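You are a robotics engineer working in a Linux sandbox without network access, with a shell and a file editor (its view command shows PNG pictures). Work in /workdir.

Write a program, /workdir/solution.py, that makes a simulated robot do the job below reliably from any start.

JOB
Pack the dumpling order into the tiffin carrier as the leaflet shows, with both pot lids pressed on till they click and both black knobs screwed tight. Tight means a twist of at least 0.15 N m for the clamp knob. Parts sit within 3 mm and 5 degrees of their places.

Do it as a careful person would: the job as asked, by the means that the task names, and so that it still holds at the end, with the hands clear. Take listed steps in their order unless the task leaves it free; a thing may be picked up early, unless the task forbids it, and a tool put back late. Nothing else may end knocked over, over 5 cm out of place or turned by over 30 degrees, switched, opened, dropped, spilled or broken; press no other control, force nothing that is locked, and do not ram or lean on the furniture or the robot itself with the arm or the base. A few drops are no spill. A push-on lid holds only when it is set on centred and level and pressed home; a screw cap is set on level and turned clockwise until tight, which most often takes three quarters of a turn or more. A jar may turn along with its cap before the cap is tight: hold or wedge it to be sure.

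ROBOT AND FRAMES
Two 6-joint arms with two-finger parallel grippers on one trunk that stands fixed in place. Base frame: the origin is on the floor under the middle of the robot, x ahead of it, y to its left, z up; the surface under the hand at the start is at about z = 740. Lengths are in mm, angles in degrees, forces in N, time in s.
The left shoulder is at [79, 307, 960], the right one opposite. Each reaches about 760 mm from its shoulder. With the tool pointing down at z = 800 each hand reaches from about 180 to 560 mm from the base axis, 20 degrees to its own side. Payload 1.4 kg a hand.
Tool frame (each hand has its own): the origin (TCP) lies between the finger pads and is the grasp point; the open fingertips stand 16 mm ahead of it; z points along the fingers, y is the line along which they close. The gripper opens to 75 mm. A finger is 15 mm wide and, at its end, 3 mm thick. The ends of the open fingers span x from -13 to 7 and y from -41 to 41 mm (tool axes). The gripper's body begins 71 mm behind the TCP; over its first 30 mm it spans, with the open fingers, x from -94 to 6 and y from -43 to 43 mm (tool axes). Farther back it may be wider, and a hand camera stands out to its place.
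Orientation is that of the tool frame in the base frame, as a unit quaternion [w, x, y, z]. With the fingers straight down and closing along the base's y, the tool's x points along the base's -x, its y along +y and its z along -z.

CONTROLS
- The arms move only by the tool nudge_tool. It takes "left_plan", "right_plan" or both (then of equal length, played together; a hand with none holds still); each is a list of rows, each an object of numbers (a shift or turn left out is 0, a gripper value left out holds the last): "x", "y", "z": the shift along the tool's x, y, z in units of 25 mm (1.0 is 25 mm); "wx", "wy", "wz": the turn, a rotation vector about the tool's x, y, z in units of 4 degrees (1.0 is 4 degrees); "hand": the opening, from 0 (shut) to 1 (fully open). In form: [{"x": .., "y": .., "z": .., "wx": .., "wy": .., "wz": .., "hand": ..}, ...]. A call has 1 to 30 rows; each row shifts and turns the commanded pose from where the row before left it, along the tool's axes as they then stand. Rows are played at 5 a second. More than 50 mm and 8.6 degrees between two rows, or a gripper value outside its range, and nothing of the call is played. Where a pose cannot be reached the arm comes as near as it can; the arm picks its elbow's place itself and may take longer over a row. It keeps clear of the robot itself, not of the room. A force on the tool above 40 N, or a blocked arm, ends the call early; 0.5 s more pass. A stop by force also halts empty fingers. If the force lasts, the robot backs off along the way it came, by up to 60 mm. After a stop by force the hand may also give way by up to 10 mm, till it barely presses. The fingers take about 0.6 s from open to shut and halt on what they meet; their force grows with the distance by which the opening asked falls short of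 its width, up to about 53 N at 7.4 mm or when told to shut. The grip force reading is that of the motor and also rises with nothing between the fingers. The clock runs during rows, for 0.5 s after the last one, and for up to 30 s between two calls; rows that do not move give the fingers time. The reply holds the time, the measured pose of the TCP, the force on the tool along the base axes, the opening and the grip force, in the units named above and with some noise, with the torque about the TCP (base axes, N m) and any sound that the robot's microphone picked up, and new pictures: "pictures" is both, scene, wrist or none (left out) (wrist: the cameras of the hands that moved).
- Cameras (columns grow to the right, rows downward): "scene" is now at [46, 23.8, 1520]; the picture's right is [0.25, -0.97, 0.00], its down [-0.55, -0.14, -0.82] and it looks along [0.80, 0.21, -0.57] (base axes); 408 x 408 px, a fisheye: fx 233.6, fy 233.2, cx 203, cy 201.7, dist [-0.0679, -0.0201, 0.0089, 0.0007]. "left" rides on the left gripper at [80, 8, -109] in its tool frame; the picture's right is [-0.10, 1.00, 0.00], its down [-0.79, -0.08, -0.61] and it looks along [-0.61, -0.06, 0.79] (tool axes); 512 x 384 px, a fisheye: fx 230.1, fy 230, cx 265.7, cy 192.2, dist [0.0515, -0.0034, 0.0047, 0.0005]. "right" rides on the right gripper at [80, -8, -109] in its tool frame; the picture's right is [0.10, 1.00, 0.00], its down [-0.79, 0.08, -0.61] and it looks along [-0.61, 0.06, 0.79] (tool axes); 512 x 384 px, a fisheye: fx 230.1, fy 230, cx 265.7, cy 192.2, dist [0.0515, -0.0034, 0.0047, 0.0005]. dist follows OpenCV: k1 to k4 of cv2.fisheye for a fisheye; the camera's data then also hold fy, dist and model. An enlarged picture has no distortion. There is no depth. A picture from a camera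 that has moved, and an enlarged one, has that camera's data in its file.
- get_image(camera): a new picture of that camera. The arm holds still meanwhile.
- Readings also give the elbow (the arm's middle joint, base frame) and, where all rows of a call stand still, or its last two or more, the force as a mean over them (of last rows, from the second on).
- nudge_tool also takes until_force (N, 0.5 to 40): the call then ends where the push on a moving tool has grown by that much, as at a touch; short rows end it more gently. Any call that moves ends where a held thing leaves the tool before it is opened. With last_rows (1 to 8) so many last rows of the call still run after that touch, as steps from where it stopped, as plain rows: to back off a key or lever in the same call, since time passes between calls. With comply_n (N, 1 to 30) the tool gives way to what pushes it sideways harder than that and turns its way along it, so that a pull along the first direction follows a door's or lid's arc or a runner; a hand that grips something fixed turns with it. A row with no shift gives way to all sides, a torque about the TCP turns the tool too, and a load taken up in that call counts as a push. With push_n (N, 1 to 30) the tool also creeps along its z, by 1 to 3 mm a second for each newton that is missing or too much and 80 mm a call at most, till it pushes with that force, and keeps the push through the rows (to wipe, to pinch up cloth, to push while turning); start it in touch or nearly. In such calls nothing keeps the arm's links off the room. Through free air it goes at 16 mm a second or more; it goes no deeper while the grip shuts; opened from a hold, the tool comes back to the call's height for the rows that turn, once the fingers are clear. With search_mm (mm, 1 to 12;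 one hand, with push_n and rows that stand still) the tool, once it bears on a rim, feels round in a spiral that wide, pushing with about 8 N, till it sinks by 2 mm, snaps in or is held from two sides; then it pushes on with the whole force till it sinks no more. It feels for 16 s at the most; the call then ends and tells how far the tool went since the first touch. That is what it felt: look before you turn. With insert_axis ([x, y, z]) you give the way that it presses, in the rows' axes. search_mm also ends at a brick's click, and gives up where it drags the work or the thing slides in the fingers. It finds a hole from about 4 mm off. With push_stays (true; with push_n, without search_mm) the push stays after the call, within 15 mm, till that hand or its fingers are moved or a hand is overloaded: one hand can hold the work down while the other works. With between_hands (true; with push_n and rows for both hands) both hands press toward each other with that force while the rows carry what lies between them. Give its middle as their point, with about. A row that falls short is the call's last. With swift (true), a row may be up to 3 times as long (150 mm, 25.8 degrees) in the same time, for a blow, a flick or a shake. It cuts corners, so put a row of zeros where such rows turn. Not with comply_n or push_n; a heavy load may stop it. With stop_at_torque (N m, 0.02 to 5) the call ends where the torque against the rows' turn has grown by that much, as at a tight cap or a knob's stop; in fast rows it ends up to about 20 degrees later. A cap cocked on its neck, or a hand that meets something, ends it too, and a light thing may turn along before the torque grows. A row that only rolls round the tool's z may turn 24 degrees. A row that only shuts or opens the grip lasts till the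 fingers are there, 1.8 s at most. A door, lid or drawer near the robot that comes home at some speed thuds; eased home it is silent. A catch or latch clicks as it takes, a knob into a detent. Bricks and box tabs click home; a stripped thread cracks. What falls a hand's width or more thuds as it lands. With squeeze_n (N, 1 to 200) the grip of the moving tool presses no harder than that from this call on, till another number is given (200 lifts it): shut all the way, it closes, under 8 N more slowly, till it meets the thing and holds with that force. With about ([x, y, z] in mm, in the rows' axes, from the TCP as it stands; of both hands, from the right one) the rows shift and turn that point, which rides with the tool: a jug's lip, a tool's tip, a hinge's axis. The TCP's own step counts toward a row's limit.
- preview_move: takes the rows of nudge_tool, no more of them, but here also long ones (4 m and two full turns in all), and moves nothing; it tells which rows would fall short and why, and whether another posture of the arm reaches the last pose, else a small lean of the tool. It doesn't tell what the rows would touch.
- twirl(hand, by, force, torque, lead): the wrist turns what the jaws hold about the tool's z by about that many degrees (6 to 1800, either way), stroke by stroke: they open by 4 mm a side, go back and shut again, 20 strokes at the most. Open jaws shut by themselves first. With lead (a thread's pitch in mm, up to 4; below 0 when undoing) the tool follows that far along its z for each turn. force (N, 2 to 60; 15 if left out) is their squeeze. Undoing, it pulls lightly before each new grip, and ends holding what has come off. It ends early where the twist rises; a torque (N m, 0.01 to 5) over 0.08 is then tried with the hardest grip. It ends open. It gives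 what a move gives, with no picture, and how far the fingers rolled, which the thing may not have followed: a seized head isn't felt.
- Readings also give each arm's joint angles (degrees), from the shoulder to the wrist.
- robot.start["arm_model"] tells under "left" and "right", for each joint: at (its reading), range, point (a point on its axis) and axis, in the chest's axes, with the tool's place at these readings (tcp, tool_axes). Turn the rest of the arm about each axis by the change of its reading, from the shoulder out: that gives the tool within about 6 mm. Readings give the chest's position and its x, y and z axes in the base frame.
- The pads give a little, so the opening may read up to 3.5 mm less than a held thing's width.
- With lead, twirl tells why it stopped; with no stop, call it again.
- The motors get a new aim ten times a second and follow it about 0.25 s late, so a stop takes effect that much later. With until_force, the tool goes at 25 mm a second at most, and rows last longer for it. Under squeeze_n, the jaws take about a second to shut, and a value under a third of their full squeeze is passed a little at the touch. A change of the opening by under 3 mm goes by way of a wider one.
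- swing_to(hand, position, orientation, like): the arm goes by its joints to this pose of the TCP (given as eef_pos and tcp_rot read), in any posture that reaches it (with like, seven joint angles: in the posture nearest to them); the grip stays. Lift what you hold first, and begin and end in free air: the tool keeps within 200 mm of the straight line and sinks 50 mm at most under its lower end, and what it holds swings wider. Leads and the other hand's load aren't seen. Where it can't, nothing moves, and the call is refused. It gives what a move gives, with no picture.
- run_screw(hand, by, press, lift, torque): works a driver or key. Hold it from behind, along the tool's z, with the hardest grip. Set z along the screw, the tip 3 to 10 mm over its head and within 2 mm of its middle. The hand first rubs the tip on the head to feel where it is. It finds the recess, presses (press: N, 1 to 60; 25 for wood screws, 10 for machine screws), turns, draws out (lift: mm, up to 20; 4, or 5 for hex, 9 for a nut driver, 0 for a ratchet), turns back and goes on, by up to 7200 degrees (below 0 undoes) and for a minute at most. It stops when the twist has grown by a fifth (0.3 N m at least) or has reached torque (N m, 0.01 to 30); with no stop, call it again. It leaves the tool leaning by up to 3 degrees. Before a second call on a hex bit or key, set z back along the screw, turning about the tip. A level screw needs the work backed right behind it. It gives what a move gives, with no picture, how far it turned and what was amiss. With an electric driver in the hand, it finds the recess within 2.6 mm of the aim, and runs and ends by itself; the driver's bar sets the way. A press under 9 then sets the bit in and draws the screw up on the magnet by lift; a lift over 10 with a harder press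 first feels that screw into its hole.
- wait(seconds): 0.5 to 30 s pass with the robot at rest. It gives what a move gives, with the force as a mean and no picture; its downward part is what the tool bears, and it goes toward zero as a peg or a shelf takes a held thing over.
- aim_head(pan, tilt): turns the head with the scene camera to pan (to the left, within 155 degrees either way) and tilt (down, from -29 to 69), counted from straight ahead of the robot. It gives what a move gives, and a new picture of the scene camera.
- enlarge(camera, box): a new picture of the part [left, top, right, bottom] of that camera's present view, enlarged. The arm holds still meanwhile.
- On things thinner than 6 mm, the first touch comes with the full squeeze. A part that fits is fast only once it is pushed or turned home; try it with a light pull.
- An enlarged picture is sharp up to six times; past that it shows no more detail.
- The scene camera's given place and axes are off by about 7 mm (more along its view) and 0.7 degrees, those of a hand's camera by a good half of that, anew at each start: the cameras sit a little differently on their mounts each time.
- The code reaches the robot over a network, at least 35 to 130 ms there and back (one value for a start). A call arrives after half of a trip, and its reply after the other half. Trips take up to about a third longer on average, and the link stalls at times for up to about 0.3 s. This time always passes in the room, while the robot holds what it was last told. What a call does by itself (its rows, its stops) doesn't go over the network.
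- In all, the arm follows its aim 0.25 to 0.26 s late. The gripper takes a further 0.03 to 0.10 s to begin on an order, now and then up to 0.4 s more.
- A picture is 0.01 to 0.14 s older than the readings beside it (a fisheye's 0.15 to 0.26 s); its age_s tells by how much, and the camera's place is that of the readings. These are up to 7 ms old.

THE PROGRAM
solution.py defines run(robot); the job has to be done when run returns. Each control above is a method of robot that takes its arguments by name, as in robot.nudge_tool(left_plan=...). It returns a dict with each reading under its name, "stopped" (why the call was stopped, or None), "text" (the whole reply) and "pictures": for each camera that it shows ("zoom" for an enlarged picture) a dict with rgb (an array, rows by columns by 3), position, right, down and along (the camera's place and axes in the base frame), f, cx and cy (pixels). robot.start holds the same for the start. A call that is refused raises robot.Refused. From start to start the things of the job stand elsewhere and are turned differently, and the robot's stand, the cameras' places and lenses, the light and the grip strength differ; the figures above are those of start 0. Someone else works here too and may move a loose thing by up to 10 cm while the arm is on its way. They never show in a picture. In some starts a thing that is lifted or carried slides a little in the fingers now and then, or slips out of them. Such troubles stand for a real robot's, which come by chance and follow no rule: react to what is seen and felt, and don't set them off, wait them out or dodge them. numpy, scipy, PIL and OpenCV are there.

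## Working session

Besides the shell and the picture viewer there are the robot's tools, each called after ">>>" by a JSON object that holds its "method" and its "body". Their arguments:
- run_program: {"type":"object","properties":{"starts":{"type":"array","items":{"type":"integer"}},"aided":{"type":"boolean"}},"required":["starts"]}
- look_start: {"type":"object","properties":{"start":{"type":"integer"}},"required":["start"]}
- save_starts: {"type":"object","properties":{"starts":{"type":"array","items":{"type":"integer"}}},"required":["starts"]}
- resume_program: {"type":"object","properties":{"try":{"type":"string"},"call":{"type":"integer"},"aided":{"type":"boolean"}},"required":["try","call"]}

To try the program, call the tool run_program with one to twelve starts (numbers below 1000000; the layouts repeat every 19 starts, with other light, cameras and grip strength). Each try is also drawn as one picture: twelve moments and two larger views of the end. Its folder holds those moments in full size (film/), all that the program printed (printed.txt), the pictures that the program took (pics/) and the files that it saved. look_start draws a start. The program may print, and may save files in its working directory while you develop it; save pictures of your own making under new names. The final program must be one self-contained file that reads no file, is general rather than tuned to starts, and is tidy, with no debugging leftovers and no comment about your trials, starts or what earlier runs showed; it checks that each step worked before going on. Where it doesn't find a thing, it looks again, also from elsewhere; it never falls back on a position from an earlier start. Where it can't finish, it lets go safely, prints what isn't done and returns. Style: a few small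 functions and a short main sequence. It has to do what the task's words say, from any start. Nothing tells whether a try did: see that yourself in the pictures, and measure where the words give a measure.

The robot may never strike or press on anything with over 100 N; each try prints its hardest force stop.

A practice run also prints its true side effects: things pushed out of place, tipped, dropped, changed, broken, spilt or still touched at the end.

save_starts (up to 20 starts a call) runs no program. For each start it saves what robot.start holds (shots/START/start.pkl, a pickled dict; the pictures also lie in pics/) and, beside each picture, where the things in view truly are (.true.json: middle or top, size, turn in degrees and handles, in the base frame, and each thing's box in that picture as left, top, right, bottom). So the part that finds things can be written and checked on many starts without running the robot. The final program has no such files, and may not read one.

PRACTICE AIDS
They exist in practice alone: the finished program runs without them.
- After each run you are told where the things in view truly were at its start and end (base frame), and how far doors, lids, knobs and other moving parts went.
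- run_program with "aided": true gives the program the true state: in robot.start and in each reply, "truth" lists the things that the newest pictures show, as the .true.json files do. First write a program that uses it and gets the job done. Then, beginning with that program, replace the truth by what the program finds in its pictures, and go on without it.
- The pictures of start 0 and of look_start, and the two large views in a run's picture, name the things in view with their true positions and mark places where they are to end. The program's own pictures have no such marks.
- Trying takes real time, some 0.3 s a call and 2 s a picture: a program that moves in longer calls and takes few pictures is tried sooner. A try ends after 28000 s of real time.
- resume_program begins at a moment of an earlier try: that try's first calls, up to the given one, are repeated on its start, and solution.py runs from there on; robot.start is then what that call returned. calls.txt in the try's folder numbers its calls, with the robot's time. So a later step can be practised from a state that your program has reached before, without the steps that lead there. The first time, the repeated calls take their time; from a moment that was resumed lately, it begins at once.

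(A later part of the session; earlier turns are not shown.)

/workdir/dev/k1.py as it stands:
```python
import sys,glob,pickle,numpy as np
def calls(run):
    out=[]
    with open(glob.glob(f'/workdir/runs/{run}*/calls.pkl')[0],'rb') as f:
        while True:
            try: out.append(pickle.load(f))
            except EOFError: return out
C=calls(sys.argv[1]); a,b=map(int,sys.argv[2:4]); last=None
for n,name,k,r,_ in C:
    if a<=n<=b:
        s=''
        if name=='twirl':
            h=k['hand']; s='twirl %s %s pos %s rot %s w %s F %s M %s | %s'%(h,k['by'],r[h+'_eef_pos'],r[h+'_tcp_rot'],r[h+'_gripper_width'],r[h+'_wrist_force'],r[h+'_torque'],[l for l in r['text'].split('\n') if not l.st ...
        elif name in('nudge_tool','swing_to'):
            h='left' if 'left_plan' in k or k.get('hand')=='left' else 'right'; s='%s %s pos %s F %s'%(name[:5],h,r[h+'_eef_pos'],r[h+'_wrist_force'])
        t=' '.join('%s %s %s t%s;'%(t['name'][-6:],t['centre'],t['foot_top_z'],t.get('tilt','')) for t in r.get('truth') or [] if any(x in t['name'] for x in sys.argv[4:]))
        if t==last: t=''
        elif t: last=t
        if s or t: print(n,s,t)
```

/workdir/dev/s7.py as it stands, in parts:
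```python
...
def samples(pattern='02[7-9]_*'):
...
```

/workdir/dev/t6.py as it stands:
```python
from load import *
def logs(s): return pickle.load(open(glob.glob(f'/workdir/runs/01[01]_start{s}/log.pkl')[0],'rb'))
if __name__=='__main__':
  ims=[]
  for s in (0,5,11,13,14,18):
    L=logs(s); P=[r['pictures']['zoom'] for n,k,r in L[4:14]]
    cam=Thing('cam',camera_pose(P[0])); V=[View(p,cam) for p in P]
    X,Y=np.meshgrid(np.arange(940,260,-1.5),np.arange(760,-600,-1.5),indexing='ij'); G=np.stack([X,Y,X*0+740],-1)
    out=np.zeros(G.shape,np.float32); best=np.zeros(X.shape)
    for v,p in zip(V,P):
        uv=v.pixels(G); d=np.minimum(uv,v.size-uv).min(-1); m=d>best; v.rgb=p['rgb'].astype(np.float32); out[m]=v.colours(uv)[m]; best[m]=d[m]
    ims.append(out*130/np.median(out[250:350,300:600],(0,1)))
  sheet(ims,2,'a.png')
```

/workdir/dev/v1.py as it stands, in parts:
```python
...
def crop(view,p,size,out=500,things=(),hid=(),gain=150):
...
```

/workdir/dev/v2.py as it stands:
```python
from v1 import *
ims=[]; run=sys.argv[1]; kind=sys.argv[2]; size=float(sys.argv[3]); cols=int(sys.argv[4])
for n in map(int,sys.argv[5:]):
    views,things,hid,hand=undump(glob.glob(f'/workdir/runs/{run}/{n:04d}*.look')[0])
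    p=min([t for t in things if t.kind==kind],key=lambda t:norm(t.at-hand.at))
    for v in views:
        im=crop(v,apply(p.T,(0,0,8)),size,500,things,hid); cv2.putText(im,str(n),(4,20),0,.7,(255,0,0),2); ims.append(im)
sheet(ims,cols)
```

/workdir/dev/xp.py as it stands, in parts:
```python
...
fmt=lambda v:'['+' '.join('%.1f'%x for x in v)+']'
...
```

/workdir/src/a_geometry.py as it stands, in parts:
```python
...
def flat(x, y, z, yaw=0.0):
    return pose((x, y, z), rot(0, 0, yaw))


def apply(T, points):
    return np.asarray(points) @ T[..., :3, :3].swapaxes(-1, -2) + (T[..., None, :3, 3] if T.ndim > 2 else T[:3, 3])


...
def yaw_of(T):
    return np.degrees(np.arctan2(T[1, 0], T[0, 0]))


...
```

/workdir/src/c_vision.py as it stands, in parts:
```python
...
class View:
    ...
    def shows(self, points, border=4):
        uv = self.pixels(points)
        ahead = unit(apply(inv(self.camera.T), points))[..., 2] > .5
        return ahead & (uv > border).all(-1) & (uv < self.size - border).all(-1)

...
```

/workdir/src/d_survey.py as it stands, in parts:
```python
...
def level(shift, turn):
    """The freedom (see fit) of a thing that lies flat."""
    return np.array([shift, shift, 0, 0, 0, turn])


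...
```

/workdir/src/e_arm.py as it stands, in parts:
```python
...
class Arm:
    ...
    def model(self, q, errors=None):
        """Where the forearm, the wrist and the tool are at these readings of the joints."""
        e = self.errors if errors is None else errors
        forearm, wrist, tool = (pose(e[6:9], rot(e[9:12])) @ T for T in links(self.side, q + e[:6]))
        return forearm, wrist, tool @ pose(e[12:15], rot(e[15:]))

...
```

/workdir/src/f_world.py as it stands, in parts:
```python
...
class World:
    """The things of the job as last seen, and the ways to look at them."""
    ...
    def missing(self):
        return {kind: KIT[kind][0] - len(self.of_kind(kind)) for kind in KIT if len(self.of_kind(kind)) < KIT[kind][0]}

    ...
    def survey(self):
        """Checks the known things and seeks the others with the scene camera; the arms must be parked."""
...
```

View /workdir/pics/a.png

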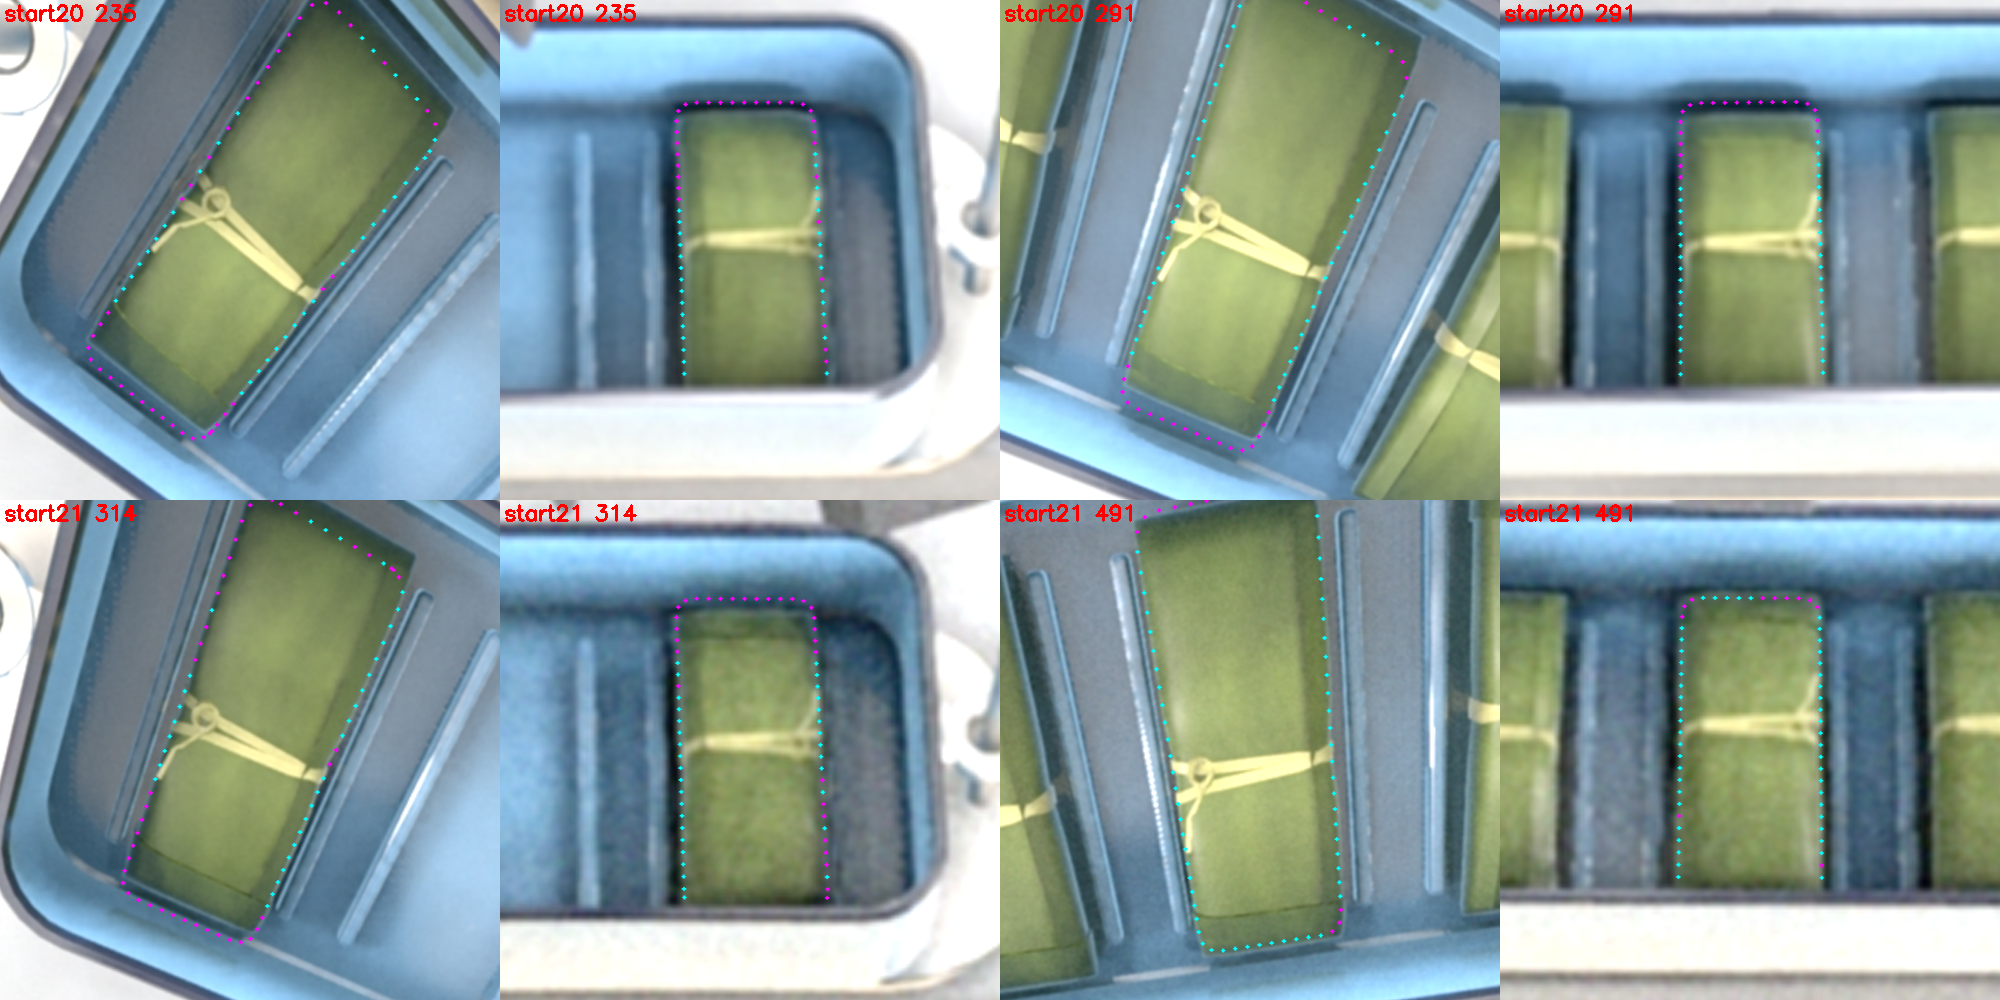

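```bash
cd /workdir/dev; export OMP_NUM_THREADS=1 OPENBLAS_NUM_THREADS=1; cat > s9.py <<'E'
from s7 import *
S=[s for s in samples() if s[6].kind=='parcel']
def trial(gate):
    HUES['leaf']=gate; E=[];SH=[]
    for run,n,views,things,hid,hand,p,tin,true,tp in S:
        T0=p.T; L=inv(tin.T)@T0; x=min(BAYS,key=lambda x:abs(x-L[0,3])); p.T=tin.T@flat(x,0,4,90)
        for reach in (6,2): sh=fit(views,[p],hid,{p:level(2.5,3)},reach)
        E.append([*(apply(inv(tin.T),p.at)[:2]-true),tin.kind=='blue tin']); SH.append(sh[p][0]); p.T=T0
    E=np.array(E); b=E[:,2]>0
    print(gate,'blue y',fmt(E[b,1]),'rms %.2f'%np.sqrt((E[b,1]**2).mean()),'| yellow',fmt(E[~b,1]),'rms %.2f'%np.sqrt((E[~b,1]**2).mean()),'x rms %.2f'%np.sqrt((E[:,0]**2).mean()),'share %.2f min %.2f'%(np.mean(SH),min(SH)))
for g in [(82,22,.3),(100,35,.15),(110,45,.15),(115,45,.1),(120,50,.1),(125,55,.1),(120,50,.05)]: trial(g)
E
python3 s9.py
```

```text
(82, 22, 0.3) blue y [-2.3 0.2 -2.0 -2.7 0.2 0.6 0.3 3.4 4.1 3.6 0.1 -1.0 -1.3 -0.9 -1.4] rms 2.06 | yellow [0.2 -0.4 0.6 0.5 -1.4 0.5 0.9 -0.2] rms 0.71 x rms 0.56 share 0.68 min 0.53
(100, 35, 0.15) blue y [0.1 -0.9 1.1 0.8 0.1 0.6 0.2 -0.1 1.1 0.7 0.3 0.5 -0.3 0.1 -0.7] rms 0.61 | yellow [0.2 -0.4 0.6 0.5 -1.2 0.6 0.9 -0.2] rms 0.66 x rms 0.58 share 0.79 min 0.64
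(110, 45, 0.15) blue y [0.1 -1.5 0.5 0.0 0.1 0.6 0.3 0.6 1.3 0.9 0.3 0.6 -0.1 0.2 -0.3] rms 0.65 | yellow [0.1 -0.4 0.7 0.6 -0.8 0.6 0.1 -0.4] rms 0.51 x rms 0.58 share 0.83 min 0.61
(115, 45, 0.1) blue y [0.1 -1.5 0.5 0.0 0.1 0.6 0.3 0.6 1.3 0.8 0.3 0.7 -0.2 0.1 -0.3] rms 0.64 | yellow [0.1 -0.4 0.7 0.6 -1.4 0.4 0.9 -0.2] rms 0.71 x rms 0.58 share 0.80 min 0.59
(120, 50, 0.1) blue y [0.2 -1.4 0.5 0.0 0.1 0.5 0.3 0.6 1.2 0.8 0.1 0.6 -0.2 0.1 -0.4] rms 0.62 | yellow [-0.2 -0.5 0.6 0.5 -0.9 0.6 0.1 -0.3] rms 0.52 x rms 0.56 share 0.81 min 0.55
(125, 55, 0.1) blue y [0.3 -1.4 0.5 0.0 0.1 0.5 0.3 0.4 1.2 0.8 -0.0 0.6 -0.2 0.1 -0.3] rms 0.60 | yellow [-0.2 -0.4 0.6 0.6 -0.8 0.6 0.1 -0.3] rms 0.52 x rms 0.56 share 0.78 min 0.52
(120, 50, 0.05) blue y [0.2 -1.4 0.5 0.0 0.1 0.5 0.3 0.5 1.2 0.8 0.1 0.6 -0.2 0.1 -0.3] rms 0.61 | yellow [-0.2 -0.5 0.6 0.5 -0.9 0.6 0.1 -0.3] rms 0.52 x rms 0.56 share 0.81 min 0.55
```

```bash
cd /workdir/dev; ls; cat maps.py | head -30; grep -l worlds.pkl *.py; ls ../runs | tr '\n' ' '; ls ../runs/027_start24/pics | head -20; ls ../runs/027_start24/pics | wc -l
```

```text
__pycache__
b1.py
ba.py
ba2.py
base.py
c1.py
c2.npy
c2.py
cm.py
cmp.py
d1.py
d2.py
dims.json
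ed.py
errs.pkl
exp.py
fing.py
g1.py
h1.py
js.py
k1.py
k2.py
kin0.py
lg.py
load.py
m2.py
maps.py
mock.py
p1.out
p1.py
q1.py
q2.py
q3.py
r1.py
rec.py
rect.py
s1.npy
s1.out
s1.py
s2.out
s2.py
s3.pkl
s3.py
s4.py
s5.py
s6.py
s7.py
s8.py
s9.py
t1.py
t10.py
t2.py
t3.py
t4.py
t5.py
t6.py
t7.py
t8.py
t9.py
v1.py
v2.py
view.py
worlds.pkl
xp.py
from load import *
COL={'frame':(150,150,150),'blue tin':(40,110,200),'yellow tin':(220,190,40),'red tin':(200,40,40),'cover':(230,220,180),'handle':(150,90,40),'parcel':(90,150,40),'pot':(230,120,60),'dish':(40,50,140),'lid':(40,200,90),'knob':(10,10,10)}
def draw(things,front,wall,strangers,k=.45,title=''):
    Hh,Ww=int(660*k),int(1200*k); im=np.full((Hh,Ww,3),255,np.uint8)
    px=lambda P:np.c_[(620-P[:,1])*k,(900-P[:,0])*k].round().astype(np.int32)
    v,u=np.indices((Hh,Ww)); X,Y=900-v/k,620-u/k
    i=np.clip(((X-CORNER[0])/CELL).astype(int),0,CELLS[0]-1); j=np.clip(((Y-CORNER[1])/CELL).astype(int),0,CELLS[1]-1)
    im[X<front]=(215,200,170); im[strangers[i,j]>TABLE+1]=(255,180,255)
    for s in (1,-1):
        for r in (489,534,616): cv2.circle(im,tuple(px(np.array([[60,300*s]]))[0].tolist()),int(r*k),(200,200,200),1)
    for t in sorted(things,key=lambda t:t.at[2]):
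        for b in t.shape.blocks: cv2.fillConvexPoly(im,cv2.convexHull(px(apply(t.T,b[0]))),COL[t.kind])
    cv2.putText(im,title,(5,18),0,.6,(0,0,0)); im[-1]=0; im[:,-1]=0
    return im
if __name__=='__main__':
    W=pickle.load(open('worlds.pkl','rb'))
    ims=[draw([Thing(k,T) for k,T in W[s][0]],*W[s][1:],k=.4,title=str(s)) for s in range(19)]
    sheet(ims,4,'a.png')
maps.py
mock.py
p1.py
t10.py
t7.py
002_start1 003_start0 004_start0 004_start1 005_start0 006_start0 007_start0 008_start0 008_start17 008_start5 009_start0 010_start0 010_start1 010_start10 010_start11 010_start2 010_start3 010_start4 010_start5 010_start6 010_start7 010_start8 010_start9 011_start12 011_start13 011_start14 011_start15 011_start16 011_start17 011_start18 012_start7 013_start7 014_start13 015_start13 016_start13 017_start7 018_start10 018_start13 018_start2 018_start7 019_start10 019_start13 019_start2 020_start13 021_start10 021_start13 021_start2 021_start7 022_start7 023_start7 024_start13 024_start16 024_start18 024_start6 025_start0 025_start13 025_start16 025_start6 026_start0 026_start13 026_start16 026_start6 027_start20 027_start21 027_start24 027_start30 000_left.json
000_left.png
000_right.json
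000_right.png
000_scene.json
000_scene.png
001_scene.json
001_scene.png
003_zoom.json
003_zoom.png
004_zoom.json
004_zoom.png
005_zoom.json
005_zoom.png
006_zoom.json
006_zoom.png
007_zoom.json
007_zoom.png
008_zoom.json
008_zoom.png
240
```

```bash
cd /workdir/dev; cat t10.py; echo ------; cat t7.py; cat ../runs/027_start24/pics/003_zoom.json; head -c 600 ../runs/027_start24/pics/001_scene.json; cat ../runs/027_start24/calls.txt | head -14 | cut -c1-150
```

```text
from t6 import *
import base
W=pickle.load(open('worlds.pkl','rb'))
class Fake:
    def __init__(s,L): s.start=L[0][2]; s.q=[]
    def get_image(s,**k): return s.q.pop(0)
    enlarge=get_image
ims=[]; M=pickle.load(open('/tmp/mounts.pkl','rb'))
for s in range(19):
    L=logs(s); R=Fake(L); w=World(R); w.things=[Thing(k,T) for k,T in W[s][0]]
    for a,i in zip(w.arms,(14,20)):
        t0=time.time(); a.take(L[i][2]); R.q=[L[i+1][2],L[i+2][2],L[i+1][2]]; c0=a.camera.local.copy(); f=w.find_fingertips(a); h0=a.hand.T; b=w.find_bearings(a); g=gap(h0,a.hand.T); a.learn(a.hand.T)
        a.take(L[i+3][2]); R.q=[L[i+4][2]]; h0=a.hand.T; sh=w.look(a,reach=10)
        (b<.58 or f[0]<.9 or abs(gap(h0,a.hand.T)).max()>5 or agreement(sh)<.6) and print(s,a.side[0],'f %.2f'%f[0],(a.camera.local-c0)[:3,3].round(1),M[s,a.side].round(1),'b %.2f'%b,g.round(1),'next %.2f'%(sum(x*n for x,n in sh.values())/sum(n for x,n in sh.values())),gap(h0,a.hand.T).round(1),'%.1fs'%(time.time()-t0))
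        if (s,a.side) in ((1,'left'),(9,'left'),(15,'left')):
            a.take(L[i][2]); tips=Thing('t',a.hand.T); tips.shape=fingertips_shape(a.width); ims.append(overlay(View(L[i+2][2]['pictures']['zoom'],a.camera),[tips],[],1.2,200))
sheet(ims,3,'a.png')
------
from t6 import *
import load
of=load.fit; 
ims=[]; S=eval(sys.argv[1]); W={}
for s in S:
    L=logs(s); P=[r['pictures']['zoom'] for n,k,r in L[4:14]]; t0=time.time()
    cam=Thing('cam',camera_pose(P[0])); V=[View(p,cam) for p in P]; top=TopView(V); known=[]
    for kind,(n,*_) in KIT.items():
        f=top.find(kind,n,known); known+=f
        if len(f)<n: print('  missing',kind,n-len(f))
    t1=time.time(); c0=cam.T
    for _ in range(2): sh=fit(V,known,known,{cam:[1,1,9,.7,.7,.1],**{t:level(20,3) for t in known}},3)
    top=TopView(V); room=top.strangers(known); W[s]=([(t.kind,t.T) for t in known],top.front,top.wall,room)
    tr=[t for t in from_truth(L[3][2]["truth"]) if t.kind in [k.kind for k in known]]; A=np.array([t.at[:2] for t in tr]); B=np.array([min((k for k in known if k.kind==t.kind),key=lambda k:np.linalg.norm(k.at-t.at)).at[:2] for t in tr])
    a,b=(A-A.mean(0))@[1,1j],(B-B.mean(0))@[1,1j]; z=(b.conj()@a)/(b.conj()@b)
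    print(s,'t %.1f %.1f'%(t1-t0,time.time()-t1),'front %.0f wall %.0f'%(top.front,top.wall),'cam',gap(c0,cam.T)[2:5],'off',(B-A).mean(0),'scale %.4f res %.1f'%(abs(z),abs(a-b*z/abs(z)).max()),'low',[(t.kind,round(float(v[0]),2)) for t,v in sh.items() if v[0]<.72])
    im=np.clip(cv2.cvtColor(top.hsv,cv2.COLOR_HSV2RGB)*130,0,255).astype(np.uint8); im[room>740,2]//=3
    for m,c in ((top.covered(known,0),(255,0,255)),(top.table,(0,255,255))): im[m&~ndimage.binary_erosion(m)]=c
    ims.append(im[::-1,::-1])
sheet(ims,3,'a.png',scale=.9)
if len(S)==19: pickle.dump(W,open('worlds.pkl','wb'))
{"position": [30.7, 0.2, 1488.9], "right": [0.0016, -1.0, 0.0], "down": [-0.8193, -0.0013, -0.5733], "along": [0.5733, 0.0009, -0.8193], "f": 1013.2, "cx": 229.7, "cy": 78.5, "age_s": 0.185}{"position": [30.7, 0.2, 1489.0], "right": [0.0018, -1.0, 0.0], "down": [-0.8193, -0.0014, -0.5733], "along": [0.5733, 0.001, -0.8193], "f": 233.6, "cx": 203.0, "cy": 201.7, "fy": 233.2, "dist": [-0.0679, -0.0201, 0.0089, 0.0007], "model": "fisheye", "age_s": 0.193}1 1.4 s aim_head
2 5.1 s nudge_tool
3 5.2 s enlarge
4 5.2 s enlarge
5 5.3 s enlarge
6 5.4 s enlarge
7 5.4 s enlarge
8 5.5 s enlarge
9 5.5 s enlarge
10 5.6 s enlarge
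11 5.7 s enlarge
12 5.7 s enlarge
13 22.4 s get_image
14 22.5 s enlarge
```

```bash
cd /workdir/dev; export OMP_NUM_THREADS=1 OPENBLAS_NUM_THREADS=1; cat > u1.py <<'E'
"""first survey again, from the pictures of earlier runs"""
from load import *
def pic(f): d=json.load(open(f)); return {**{k:np.array(v) if isinstance(v,list) else v for k,v in d.items()},'rgb':cv2.imread(f[:-4]+'png')[...,::-1].copy()}
class Fake:
    def __init__(s,run):
        z=sorted(glob.glob(run+'/pics/*_zoom.json')); s.q=[pic(f) for f in z[:10]]; s.sc=pic(sorted(glob.glob(run+'/pics/*_scene.json'))[1]); s.start=pickle.load(open('/workdir/shots/0/start.pkl','rb'))
    def aim_head(s,**k): return {'pictures':{'scene':s.sc}}
    def enlarge(s,**k): return {'pictures':{'zoom':s.q.pop(0)}}
def world(run):
    w=World(Fake(run))
    for a in w.arms:
        for p,T in zip(a.parts,a.model(PARKED)): p.T=T
    return w
RUNS=[r for r in sorted(glob.glob('/workdir/runs/0[12]*')) if os.path.exists(r+'/pics/012_zoom.json') and (os.path.exists(r+'/pics/003_zoom.json') or '/01' in r)]
if __name__=='__main__':
    w=world('/workdir/runs/027_start24'); f0=fit
    import load
    def f(views,things,others,free,reach=6.):
        T=things[0].T if things else None; r=f0(views,things,others,free,reach)
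        if len(things)==1 and things[0].kind=='blue tin': print(fmt([*T[:2,3],yaw_of(T)]),'->',fmt([*things[0].at[:2],yaw_of(things[0].T)]),r[things[0]]); w.v=views; w.t=things[0]
        return r
    load.fit=f; w.survey(); print(w.missing(),len(RUNS))
    from v1 import crop,sheet as sh
    sh([crop(v,w.t.at,300,500,[w.t],[w.t]) for v in w.v if v.shows(w.t.at[None],-50)[0]],4)
E
python3 u1.py
```

```text
[630.1 279.5 95.0] -> [626.9 275.8 96.1] (np.float64(0.3870512382626036), 1438)
[626.9 275.8 96.1] -> [626.9 275.8 96.1] (np.float64(0.3924325598684307), 1441)
[626.9 275.8 96.1] -> [626.9 275.8 96.1] (np.float64(0.3938434652203408), 1441)
[635.9 207.2 95.0] -> [635.2 210.4 96.0] (np.float64(0.2106907493311732), 1286)
[635.2 210.4 96.0] -> [635.2 210.5 96.1] (np.float64(0.2105255361689564), 1295)
[635.2 210.5 96.1] -> [635.2 210.5 96.0] (np.float64(0.2105765075503308), 1296)
[622.3 351.8 95.0] -> [620.7 352.1 95.3] (np.float64(0.20471168071748067), 1539)
[620.7 352.1 95.3] -> [620.8 352.2 95.1] (np.float64(0.19702994587206082), 1539)
[620.8 352.2 95.1] -> [620.8 352.2 95.1] (np.float64(0.19748016843095093), 1538)
[696.5 326.4 0.0] -> [695.1 312.8 -7.8] (np.float64(0.1091764842793023), 1155)
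[569.5 234.6 175.0] -> [583.9 236.3 179.8] (np.float64(0.1485117896230367), 1091)
[563.6 308.8 15.0] -> [578.0 309.6 6.6] (np.float64(0.23127133040441172), 1466)
[578.0 309.6 6.6] -> [578.0 309.6 6.6] (np.float64(0.22957815622242542), 1466)
[578.0 309.6 6.6] -> [578.0 309.6 6.6] (np.float64(0.23196871056237942), 1466)
{'blue tin': 1} 48
```

View /workdir/pics/a.png

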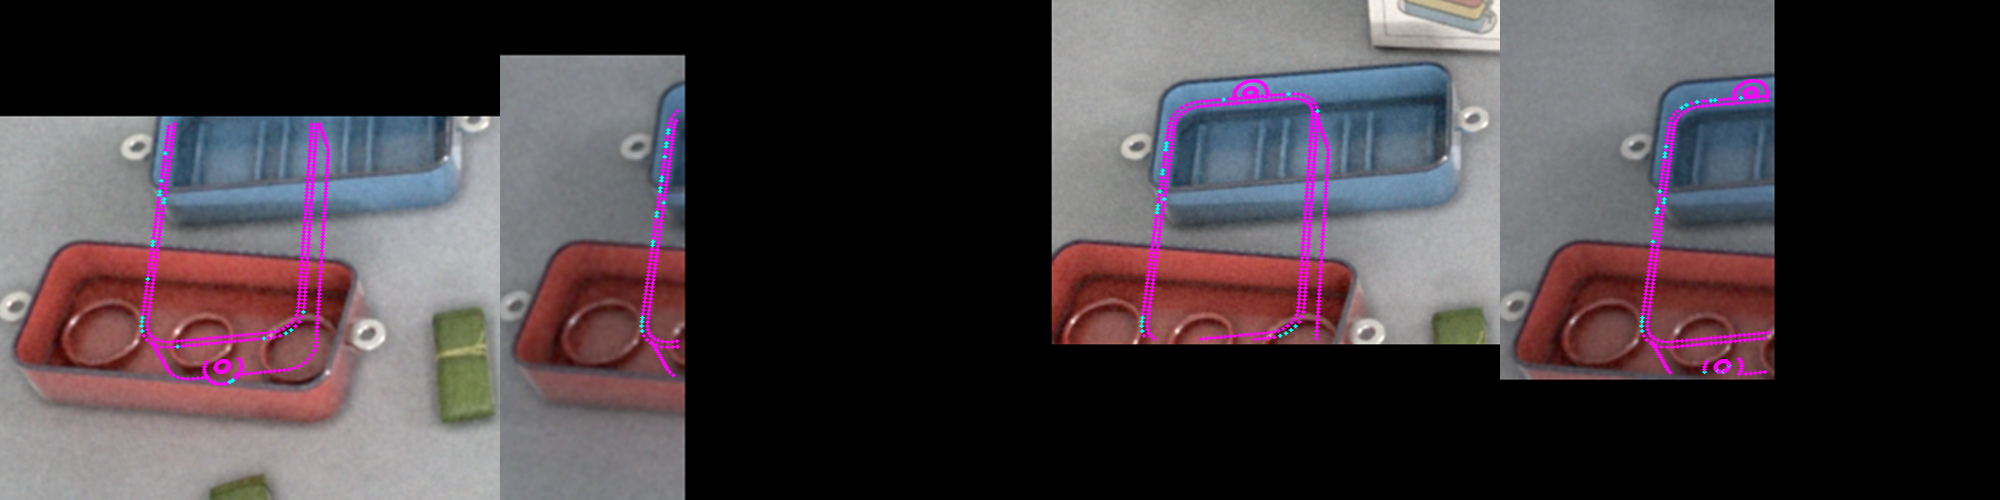

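```bash
cd /workdir/dev; export OMP_NUM_THREADS=1 OPENBLAS_NUM_THREADS=1; awk '/^\[40[0-9]\]/{p=1} /^\[46[0-9]\]/{p=0} p' ../runs/027_start20/log.txt | cut -c1-200; cat k2.py; python3 k2.py 027_start20 408 440 right leaf 780 2>&1 | cut -c1-220 | head -50
```

```text
[404] align_check_held 0.63 l [0.1 -0.1 0.1 -0.1 -0.0 -0.1] | pads 0.77 [-1.1 -1.2 -2.5 0.2 1.4 -0.7]
    arrive 1 miss 1.0 
[406] align_check_held 0.63 l [0.3 0.5 0.2 -0.1 -0.0 0.1] | pads 0.72 [-1.1 -1.0 -2.6 0.2 1.3 -0.4]
    arrive 1 miss 0.7 
[408] align_check_held 0.62 l [0.3 0.2 0.2 0.0 -0.0 -0.1] | pads 0.78 [-1.1 -1.0 -2.6 0.1 1.4 -0.2]
    let go [409] hand [404.5 -44.0 807.0] F [1.0, -0.4, 2.0] M [0.02, 0.01, 0.01] w 22.2 [-49.3 -0.2 3.4] tilt 5.9
[415] set_in_look_down 0.81 l [-2.1 -2.8 0.3 0.2 0.1 -0.2] | parcel 0.68 [-2.1 0.2 -0.0 -0.0 -0.0 -0.6]
[417] reach_for_see 0.61 l [1.7 3.0 -0.7 -0.2 -0.1 0.3] | parcel 0.67 [0.0 -0.0 0.0 -0.0 0.0 -0.0]
    arrive 1 miss 0.9 
[419] reach_for_see 0.61 l [0.1 0.2 0.2 0.1 0.1 0.0] | parcel 0.74 [0.0 -0.0 0.0 -0.0 0.0 -0.0]
Setback [421] the fingers missed the parcel ['pack', 'set_in', 'take_hold']
[436] survey 19 {}
== step 5 parcel -49.5 [436] t=673
-- near parcel
-- pick parcel [405.4 -50.3 787.0 -179.9] right cost 4.1 tilt 45 [7.8 -0.0 23.8]
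[439] reach_for_see 0.62 r [2.3 -1.9 2.0 0.2 0.2 0.1] | parcel 0.79 [1.6 7.6 -0.0 0.0 -0.0 -0.4]
    arrive 1 miss 1.2 
[441] reach_for_see 0.59 r [-0.3 0.8 0.2 -0.1 0.1 0.0] | parcel 0.00 [0.0 0.0 0.0 0.0 0.0 0.0] LOW parcel 0.21/42
Setback [441] the parcel is not where it was ['pick_up', 'reach_for', 'see']
[456] survey 19 {}
== step 5 parcel -49.5 [456] t=700
-- pick parcel [397.7 -48.7 787.0 179.9] right cost 1.2 tilt 10 [-15.9 0.0 24.5]
[458] reach_for_see 0.65 r [1.2 -0.5 -1.2 -0.0 -0.7 -0.2] | parcel 0.65 [1.2 -5.7 0.0 0.0 -0.0 0.5]
    arrive 2 miss 1.4 
import sys; run,a,b,side,*names=sys.argv[1:]; sys.argv=['',run,'0','0']
exec(open('/workdir/dev/k1.py').read().replace('a,b=map','_,_=map').split('for n,name,k,r,_ in C')[0])
last=None
for n,name,k,r,_ in C:
    if int(a)<=n<=int(b):
        if name in('nudge_tool','twirl','swing_to'):
            P=k.get(side+'_plan',[{}]); print(n,name[:2],len(P),P[0].get('hand') and round(P[0]['hand']*75),r[side+'_eef_pos'],'w',r[side+'_gripper_width'],r[side+'_gripper_force'],'F',r[side+'_wrist_force'],(r['stopped'] or '')[:60],r.get('heard') or '')
        t=[(t['name'][-6:],t['centre'],t['yaw'],t.get('tilt')) for t in r.get('truth') or [] if any(x in t['name'] for x in names) and t['centre'][2]>float(names[-1])]
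        if t and name=='get_image' and t!=last: print(n,t); last=t
408 [('parcel', [411.0, -49.0, 808.0], 180.0, 6)]
409 nu 1 None [370.1, -301.5, 1268.2] w 11.3 0.2 F [0.2, -0.3, 0.5]  
410 nu 1 None [370.1, -301.5, 1268.2] w 11.3 0.1 F [0.5, -0.5, -0.1]  
411 nu 1 None [370.1, -301.5, 1268.2] w 11.3 0.0 F [0.6, 0.5, 0.1]  
412 nu 1 None [370.1, -301.4, 1268.2] w 11.3 0.0 F [-0.3, 0.4, 0.9]  
413 [('parcel', [411.0, -52.0, 795.0], 180.0, 0)]
416 nu 1 None [370.1, -301.5, 1268.2] w 11.3 0.1 F [0.3, 0.0, 0.0]  
418 nu 1 None [370.1, -301.5, 1268.2] w 11.3 0.0 F [-0.3, -0.4, -0.4]  
420 nu 1 None [370.1, -301.5, 1268.2] w 11.3 0.0 F [-0.1, 0.0, -0.9]  
421 nu 1 None [370.0, -301.5, 1268.2] w 11.3 0.1 F [-0.4, 0.1, 0.1]  
422 nu 1 None [370.0, -301.5, 1268.2] w 11.3 0.0 F [-0.1, 0.0, -0.3]  
423 nu 1 None [370.0, -301.5, 1268.2] w 11.3 0.1 F [0.7, 0.9, -0.9]  
424 nu 1 None [370.0, -301.5, 1268.2] w 11.3 0.1 F [0.5, -0.9, 0.8]  
425 sw 1 None [370.0, -301.5, 1268.2] w 11.3 0.1 F [0.4, -0.3, 0.4]  
426 sw 1 None [370.0, -301.4, 1268.2] w 11.3 0.0 F [-0.5, -0.5, -0.5]  
437 sw 1 None [369.9, -301.3, 1268.5] w 11.3 0.0 F [0.3, 0.1, 0.0]  
438 nu 20 39 [361.4, -49.4, 857.3] w 38.6 0.1 F [0.6, -0.2, 0.3]  
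439 [('parcel', [410.0, -51.0, 795.0], -179.0, 0)]
440 nu 8 None [372.5, -44.7, 833.8] w 38.6 0.1 F [-0.4, 0.5, 1.2]  
```

```bash
cd /workdir/dev; export OMP_NUM_THREADS=1 OPENBLAS_NUM_THREADS=1; python3 k2.py 027_start20 405 426 left leaf 780 2>&1 | cut -c1-220 | head -50;  awk '/^\[53[0-9]\]/{p=1} /^\[59[0-9]\]/{p=0} p' ../runs/027_start20/log.txt | cut -c1-180; python3 k2.py 027_start20 537 575 right leaf 780 2>&1 | cut -c1-260 | head -50;
```

```text
405 nu 6 None [408.1, -51.8, 821.6] w 22.2 5.5 F [-0.4, -0.7, 0.7]  
406 [('parcel', [411.0, -48.0, 808.0], 180.0, 6)]
407 nu 6 None [407.7, -52.6, 821.4] w 22.2 6.2 F [0.6, 0.6, -1.0]  
408 [('parcel', [411.0, -49.0, 808.0], 180.0, 6)]
409 nu 5 None [407.1, -53.0, 810.0] w 22.2 5.5 F [1.0, -0.4, 2.0]  
410 nu 2 33 [408.1, -57.0, 810.1] w 33.1 0.1 F [1.1, -1.1, 0.6]  
411 nu 6 None [407.7, -53.4, 842.8] w 33.5 0.1 F [0.2, -0.1, -0.6]  
412 nu 17 None [450.7, 16.0, 853.7] w 33.5 0.1 F [1.2, -0.6, 0.6]  
413 [('parcel', [411.0, -52.0, 795.0], 180.0, 0)]
416 nu 17 36 [407.4, -45.7, 839.0] w 36.3 0.1 F [0.5, -1.0, 0.2]  
418 nu 6 None [406.6, -49.6, 834.9] w 36.3 0.1 F [0.1, -0.3, -0.7]  
420 nu 6 None [407.4, -53.2, 809.1] w 36.3 0.0 F [-0.4, -0.1, 0.7]  
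421 nu 2 0.0 [407.4, -51.3, 808.4] w 28.1 2.5 F [-1.4, 1.4, 0.9]  
422 nu 2 36 [407.4, -51.9, 807.5] w 35.9 0.2 F [0.5, 0.7, 0.0]  
423 nu 7 None [407.1, -47.2, 847.4] w 35.9 0.0 F [0.9, -0.3, -0.1]  
424 nu 26 None [368.5, 301.0, 1267.3] w 35.9 0.0 F [0.6, 0.8, 0.6]  
425 sw 1 None [368.7, 301.2, 1267.7] w 35.9 0.1 F [0.0, 0.6, -0.4]  
426 sw 1 None [368.7, 301.2, 1267.7] w 35.9 0.1 F [-0.8, -1.0, 0.4]  
[530] align_check_held 0.65 l [0.4 -0.4 -0.4 -0.4 -0.2 -0.1] | pads 0.61 [-4.1 -0.4 -2.0 0.1 20.9 -0.2]
    arrive 2 miss 0.8 
[533] align_check_held 0.66 l [1.5 1.0 -0.5 -0.0 -0.0 0.3] | pads 0.60 [-4.5 -0.2 -2.9 0.0 20.6 0.0]
    arrive 3 miss 0.7 
[537] align_check_held 0.67 l [0.2 -0.3 0.2 0.1 0.1 -0.1] | pads 0.74 [-4.6 -0.7 -3.2 0.1 20.7 -0.4]
    let go [538] hand [399.1 49.8 807.9] F [-0.5, -0.4, 1.9] M [-0.02, -0.01, 0.03] w 22.2 [49.2 0.6 4.0] tilt 8.1
[544] set_in_look_down 0.75 l [-0.4 1.0 -0.5 -0.0 -0.1 0.0] | parcel 0.71 [1.5 3.7 -0.0 0.0 0.0 -0.8]
[546] reach_for_see 0.62 l [0.5 0.1 0.6 -0.1 0.0 0.1] | parcel 0.75 [-0.0 -0.0 -0.0 -0.0 -0.0 -0.0] LOW parcel 0.22/56
    arrive 1 miss 0.7 
[548] reach_for_see 0.61 l [0.2 -0.2 0.1 0.1 0.0 0.1] | parcel 0.70 [-0.0 -0.0 -0.0 -0.0 -0.0 -0.0] LOW parcel 0.21/55
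    arrive 4 miss 1.9 [1.3 -0.7 2.2 -0.3 -0.4 -0.1]
    let go [555] hand [403.4 46.9 810.3] F [-0.3, 0.9, 5.1] M [0.0, 0.0, 0.01] w 21.8 [48.8 -1.4 7.2] tilt 0.7
[561] set_in_look_down 0.76 l [-0.3 -0.8 -0.4 0.0 0.0 0.0] | parcel 0.82 [-2.1 -0.4 0.0 -0.0 0.0 -0.5]
[563] reach_for_see 0.64 l [0.5 0.2 -0.0 -0.0 0.1 -0.0] | parcel 0.70 [0.0 -0.0 0.0 -0.0 0.0 -0.0] LOW parcel 0.18/56
    arrive 2 miss 0.3 
[566] reach_for_see 0.67 l [-0.8 -1.2 0.9 0.0 0.1 -0.1] | parcel 0.87 [-0.0 -0.0 0.0 -0.0 -0.0 -0.0] LOW parcel 0.17/55
   [572] stopped: stopped in row 4 (left hand): the held thing left the tool; the commanded pose is now the measured one
    arrive 4 miss 6.0 [1.3 -4.0 7.8 -0.5 -0.7 -0.5]
    let go [573] hand [402.2 47.6 804.4] F [-0.9, -0.7, 4.4] M [-0.03, 0.01, -0.02] w 0.0 [47.3 0.9 -0.8] tilt 1.1
[579] set_in_look_down 0.45 l [1.3 1.2 1.9 -0.1 0.3 0.1] | parcel 0.24 [-3.6 -3.0 -0.0 0.0 0.0 -2.0] LOW yellow tin 0.03/811 LOW parcel 0.24/207 LOW parcel 0.13/84
Setback [579] the parcel is not in its place ['pack', 'set_in', 'look_down']
537 [('parcel', [408.0, 46.0, 809.0], 1.0, 8), ('parcel', [412.0, -50.0, 795.0], -179.0, 0)]
538 nu 1 None [369.5, -301.9, 1269.2] w 33.5 0.1 F [-0.1, -0.3, 0.4]  
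539 nu 1 None [369.5, -302.0, 1269.2] w 33.5 0.1 F [-0.1, 0.2, -0.5]  
540 nu 1 None [369.5, -302.0, 1269.2] w 33.5 0.2 F [-0.3, 0.9, 0.1]  
541 nu 1 None [369.5, -302.0, 1269.2] w 33.5 0.0 F [0.7, -0.4, 0.0]  
542 [('parcel', [407.0, 48.0, 795.0], 0.0, 0), ('parcel', [412.0, -52.0, 795.0], -180.0, 0)]
545 nu 1 None [369.5, -302.0, 1269.2] w 33.5 0.1 F [0.6, -0.6, 1.1]  
547 nu 1 None [369.5, -302.0, 1269.1] w 33.5 0.1 F [0.2, 0.1, 0.9]  
549 nu 1 None [369.5, -302.0, 1269.1] w 33.5 0.1 F [0.2, -0.1, -0.3]  
550 nu 1 None [369.5, -302.1, 1269.1] w 33.5 0.1 F [0.0, -0.8, -0.4]  
551 nu 1 None [369.5, -302.1, 1269.1] w 33.5 0.2 F [0.2, 0.6, 1.0]  
552 nu 1 None [369.5, -302.1, 1269.1] w 33.5 0.1 F [-0.2, 0.3, -0.2]  
553 nu 1 None [369.5, -302.1, 1269.1] w 33.5 0.1 F [1.1, 0.8, 0.1]  
554 nu 1 None [369.5, -302.1, 1269.1] w 33.5 0.0 F [0.1, -0.2, 0.8]  
555 nu 1 None [369.5, -302.1, 1269.1] w 33.5 0.1 F [0.7, 0.0, 0.1]  
556 nu 1 None [369.5, -302.1, 1269.1] w 33.5 0.1 F [0.3, -0.1, 0.6]  
557 nu 1 None [369.5, -302.1, 1269.1] w 33.5 0.0 F [0.5, -0.1, 0.4]  
558 nu 1 None [369.5, -302.1, 1269.1] w 33.5 0.1 F [0.3, 0.0, 0.7]  
559 [('parcel', [410.0, 45.0, 795.0], 0.0, 0), ('parcel', [412.0, -52.0, 795.0], -180.0, 0)]
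562 nu 1 None [369.4, -302.2, 1269.1] w 33.5 0.1 F [0.9, -0.1, 0.3]  
564 nu 1 None [369.4, -302.2, 1269.1] w 33.5 0.1 F [-0.1, 0.6, -0.4]  
565 nu 1 None [369.4, -302.2, 1269.1] w 33.5 0.1 F [-0.5, -0.3, 0.4]  
567 nu 1 None [369.4, -302.2, 1269.1] w 33.5 0.1 F [-0.8, -0.8, -0.1]  
568 nu 1 None [369.4, -302.2, 1269.1] w 33.5 0.0 F [-0.7, 0.5, -0.5]  
569 nu 1 None [369.4, -302.2, 1269.1] w 33.5 0.0 F [0.0, 0.4, -0.6]  
570 nu 1 None [369.4, -302.2, 1269.1] w 33.5 0.0 F [0.5, -0.3, 0.2]  
571 nu 1 None [369.4, -302.2, 1269.1] w 33.5 0.0 F [0.1, -0.3, -0.1]  
572 nu 1 None [369.4, -301.9, 1269.0] w 33.5 0.1 F [0.1, 0.5, -0.2] stopped in row 4 (left hand): the held thing left the tool;  
573 nu 1 None [369.4, -302.2, 1269.0] w 33.5 0.1 F [-0.2, 0.3, -0.1]  
574 nu 1 None [369.4, -302.2, 1269.0] w 33.5 0.0 F [-0.3, -0.3, 0.5]  
575 nu 1 None [369.4, -302.2, 1269.0] w 33.5 0.0 F [0.4, 0.6, 0.5]  
```

```bash
cd /workdir/dev; export OMP_NUM_THREADS=1 OPENBLAS_NUM_THREADS=1; python3 k2.py 027_start20 537 575 left leaf 780 2>&1 | cut -c1-150 | head -50; python3 v2.py 027_start20 parcel 110 3 537 548 566
```

```text
537 [('parcel', [408.0, 46.0, 809.0], 1.0, 8), ('parcel', [412.0, -50.0, 795.0], -179.0, 0)]
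538 nu 5 None [403.5, 40.6, 809.7] w 22.2 5.4 F [-0.5, -0.4, 1.9]  
539 nu 2 33 [403.0, 44.2, 809.0] w 33.1 0.1 F [0.8, -0.3, 1.5]  
540 nu 6 None [395.4, 41.4, 840.3] w 33.1 0.0 F [-0.5, 0.1, -1.1]  
541 nu 18 None [446.7, 82.2, 855.5] w 33.1 0.0 F [0.3, 0.1, -0.1]  
542 [('parcel', [407.0, 48.0, 795.0], 0.0, 0), ('parcel', [412.0, -52.0, 795.0], -180.0, 0)]
545 nu 17 36 [396.7, 37.1, 842.1] w 36.3 0.0 F [0.0, -0.1, -0.3]  
547 nu 6 None [396.7, 37.0, 833.7] w 36.3 0.1 F [0.5, -0.1, 0.1]  
549 nu 6 None [402.7, 39.4, 808.6] w 36.3 0.1 F [-1.1, -0.4, 1.2]  
550 nu 2 0.0 [402.9, 37.9, 808.4] w 26.9 2.8 F [-0.2, -0.2, 1.3]  
551 nu 6 None [406.2, 38.6, 816.6] w 21.8 3.8 F [-0.1, 0.6, 3.4]  
552 nu 6 None [407.5, 37.6, 815.8] w 21.8 3.6 F [-0.1, -0.6, 4.1]  
553 nu 6 None [407.5, 37.3, 815.5] w 21.8 3.6 F [-1.1, -0.4, 5.4]  
554 nu 6 None [407.9, 37.1, 813.8] w 21.8 3.6 F [-0.3, 0.1, 6.0]  
555 nu 3 None [407.9, 37.2, 811.8] w 21.8 4.2 F [-0.3, 0.9, 5.1]  
556 nu 2 33 [407.9, 37.0, 812.6] w 33.1 0.1 F [0.7, 0.4, -0.3]  
557 nu 7 None [401.5, 32.0, 843.3] w 33.1 0.0 F [0.5, -0.4, -0.2]  
558 nu 17 None [447.6, 80.8, 853.6] w 33.1 0.1 F [0.7, -1.1, -0.2]  
559 [('parcel', [410.0, 45.0, 795.0], 0.0, 0), ('parcel', [412.0, -52.0, 795.0], -180.0, 0)]
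562 nu 17 36 [399.2, 35.5, 840.7] w 36.3 0.1 F [0.8, -0.2, -0.3]  
564 nu 6 None [400.6, 35.0, 834.1] w 36.3 0.0 F [0.3, 0.2, 0.5]  
565 nu 6 None [400.9, 35.9, 837.0] w 36.3 0.1 F [0.2, 0.2, 0.4]  
567 nu 6 None [408.9, 40.1, 810.3] w 36.3 0.0 F [0.1, -0.3, 0.5]  
568 nu 2 0.0 [408.8, 38.1, 810.0] w 26.1 4.2 F [0.6, -0.8, 0.7]  
569 nu 6 None [409.6, 40.0, 818.3] w 21.8 3.9 F [-1.2, -1.6, 2.3]  
570 nu 6 None [409.7, 39.8, 817.7] w 21.8 2.6 F [0.4, -1.1, 4.7]  
571 nu 6 None [410.0, 39.3, 817.6] w 16.0 5.8 F [0.3, -0.5, 6.2]  
572 nu 6 None [409.7, 37.8, 821.0] w 0.0 0.1 F [-0.2, 0.5, -0.3] stopped in row 4 (left hand): the held thing left the tool;  
573 nu 6 None [407.7, 39.6, 805.3] w 0.0 0.3 F [-0.9, -0.7, 4.4]  
574 nu 2 33 [407.4, 46.9, 808.7] w 31.6 0.0 F [-1.1, -0.4, 4.7]  
575 nu 6 None [404.8, 45.0, 832.4] w 32.0 0.2 F [0.8, -0.8, -2.6]  
```

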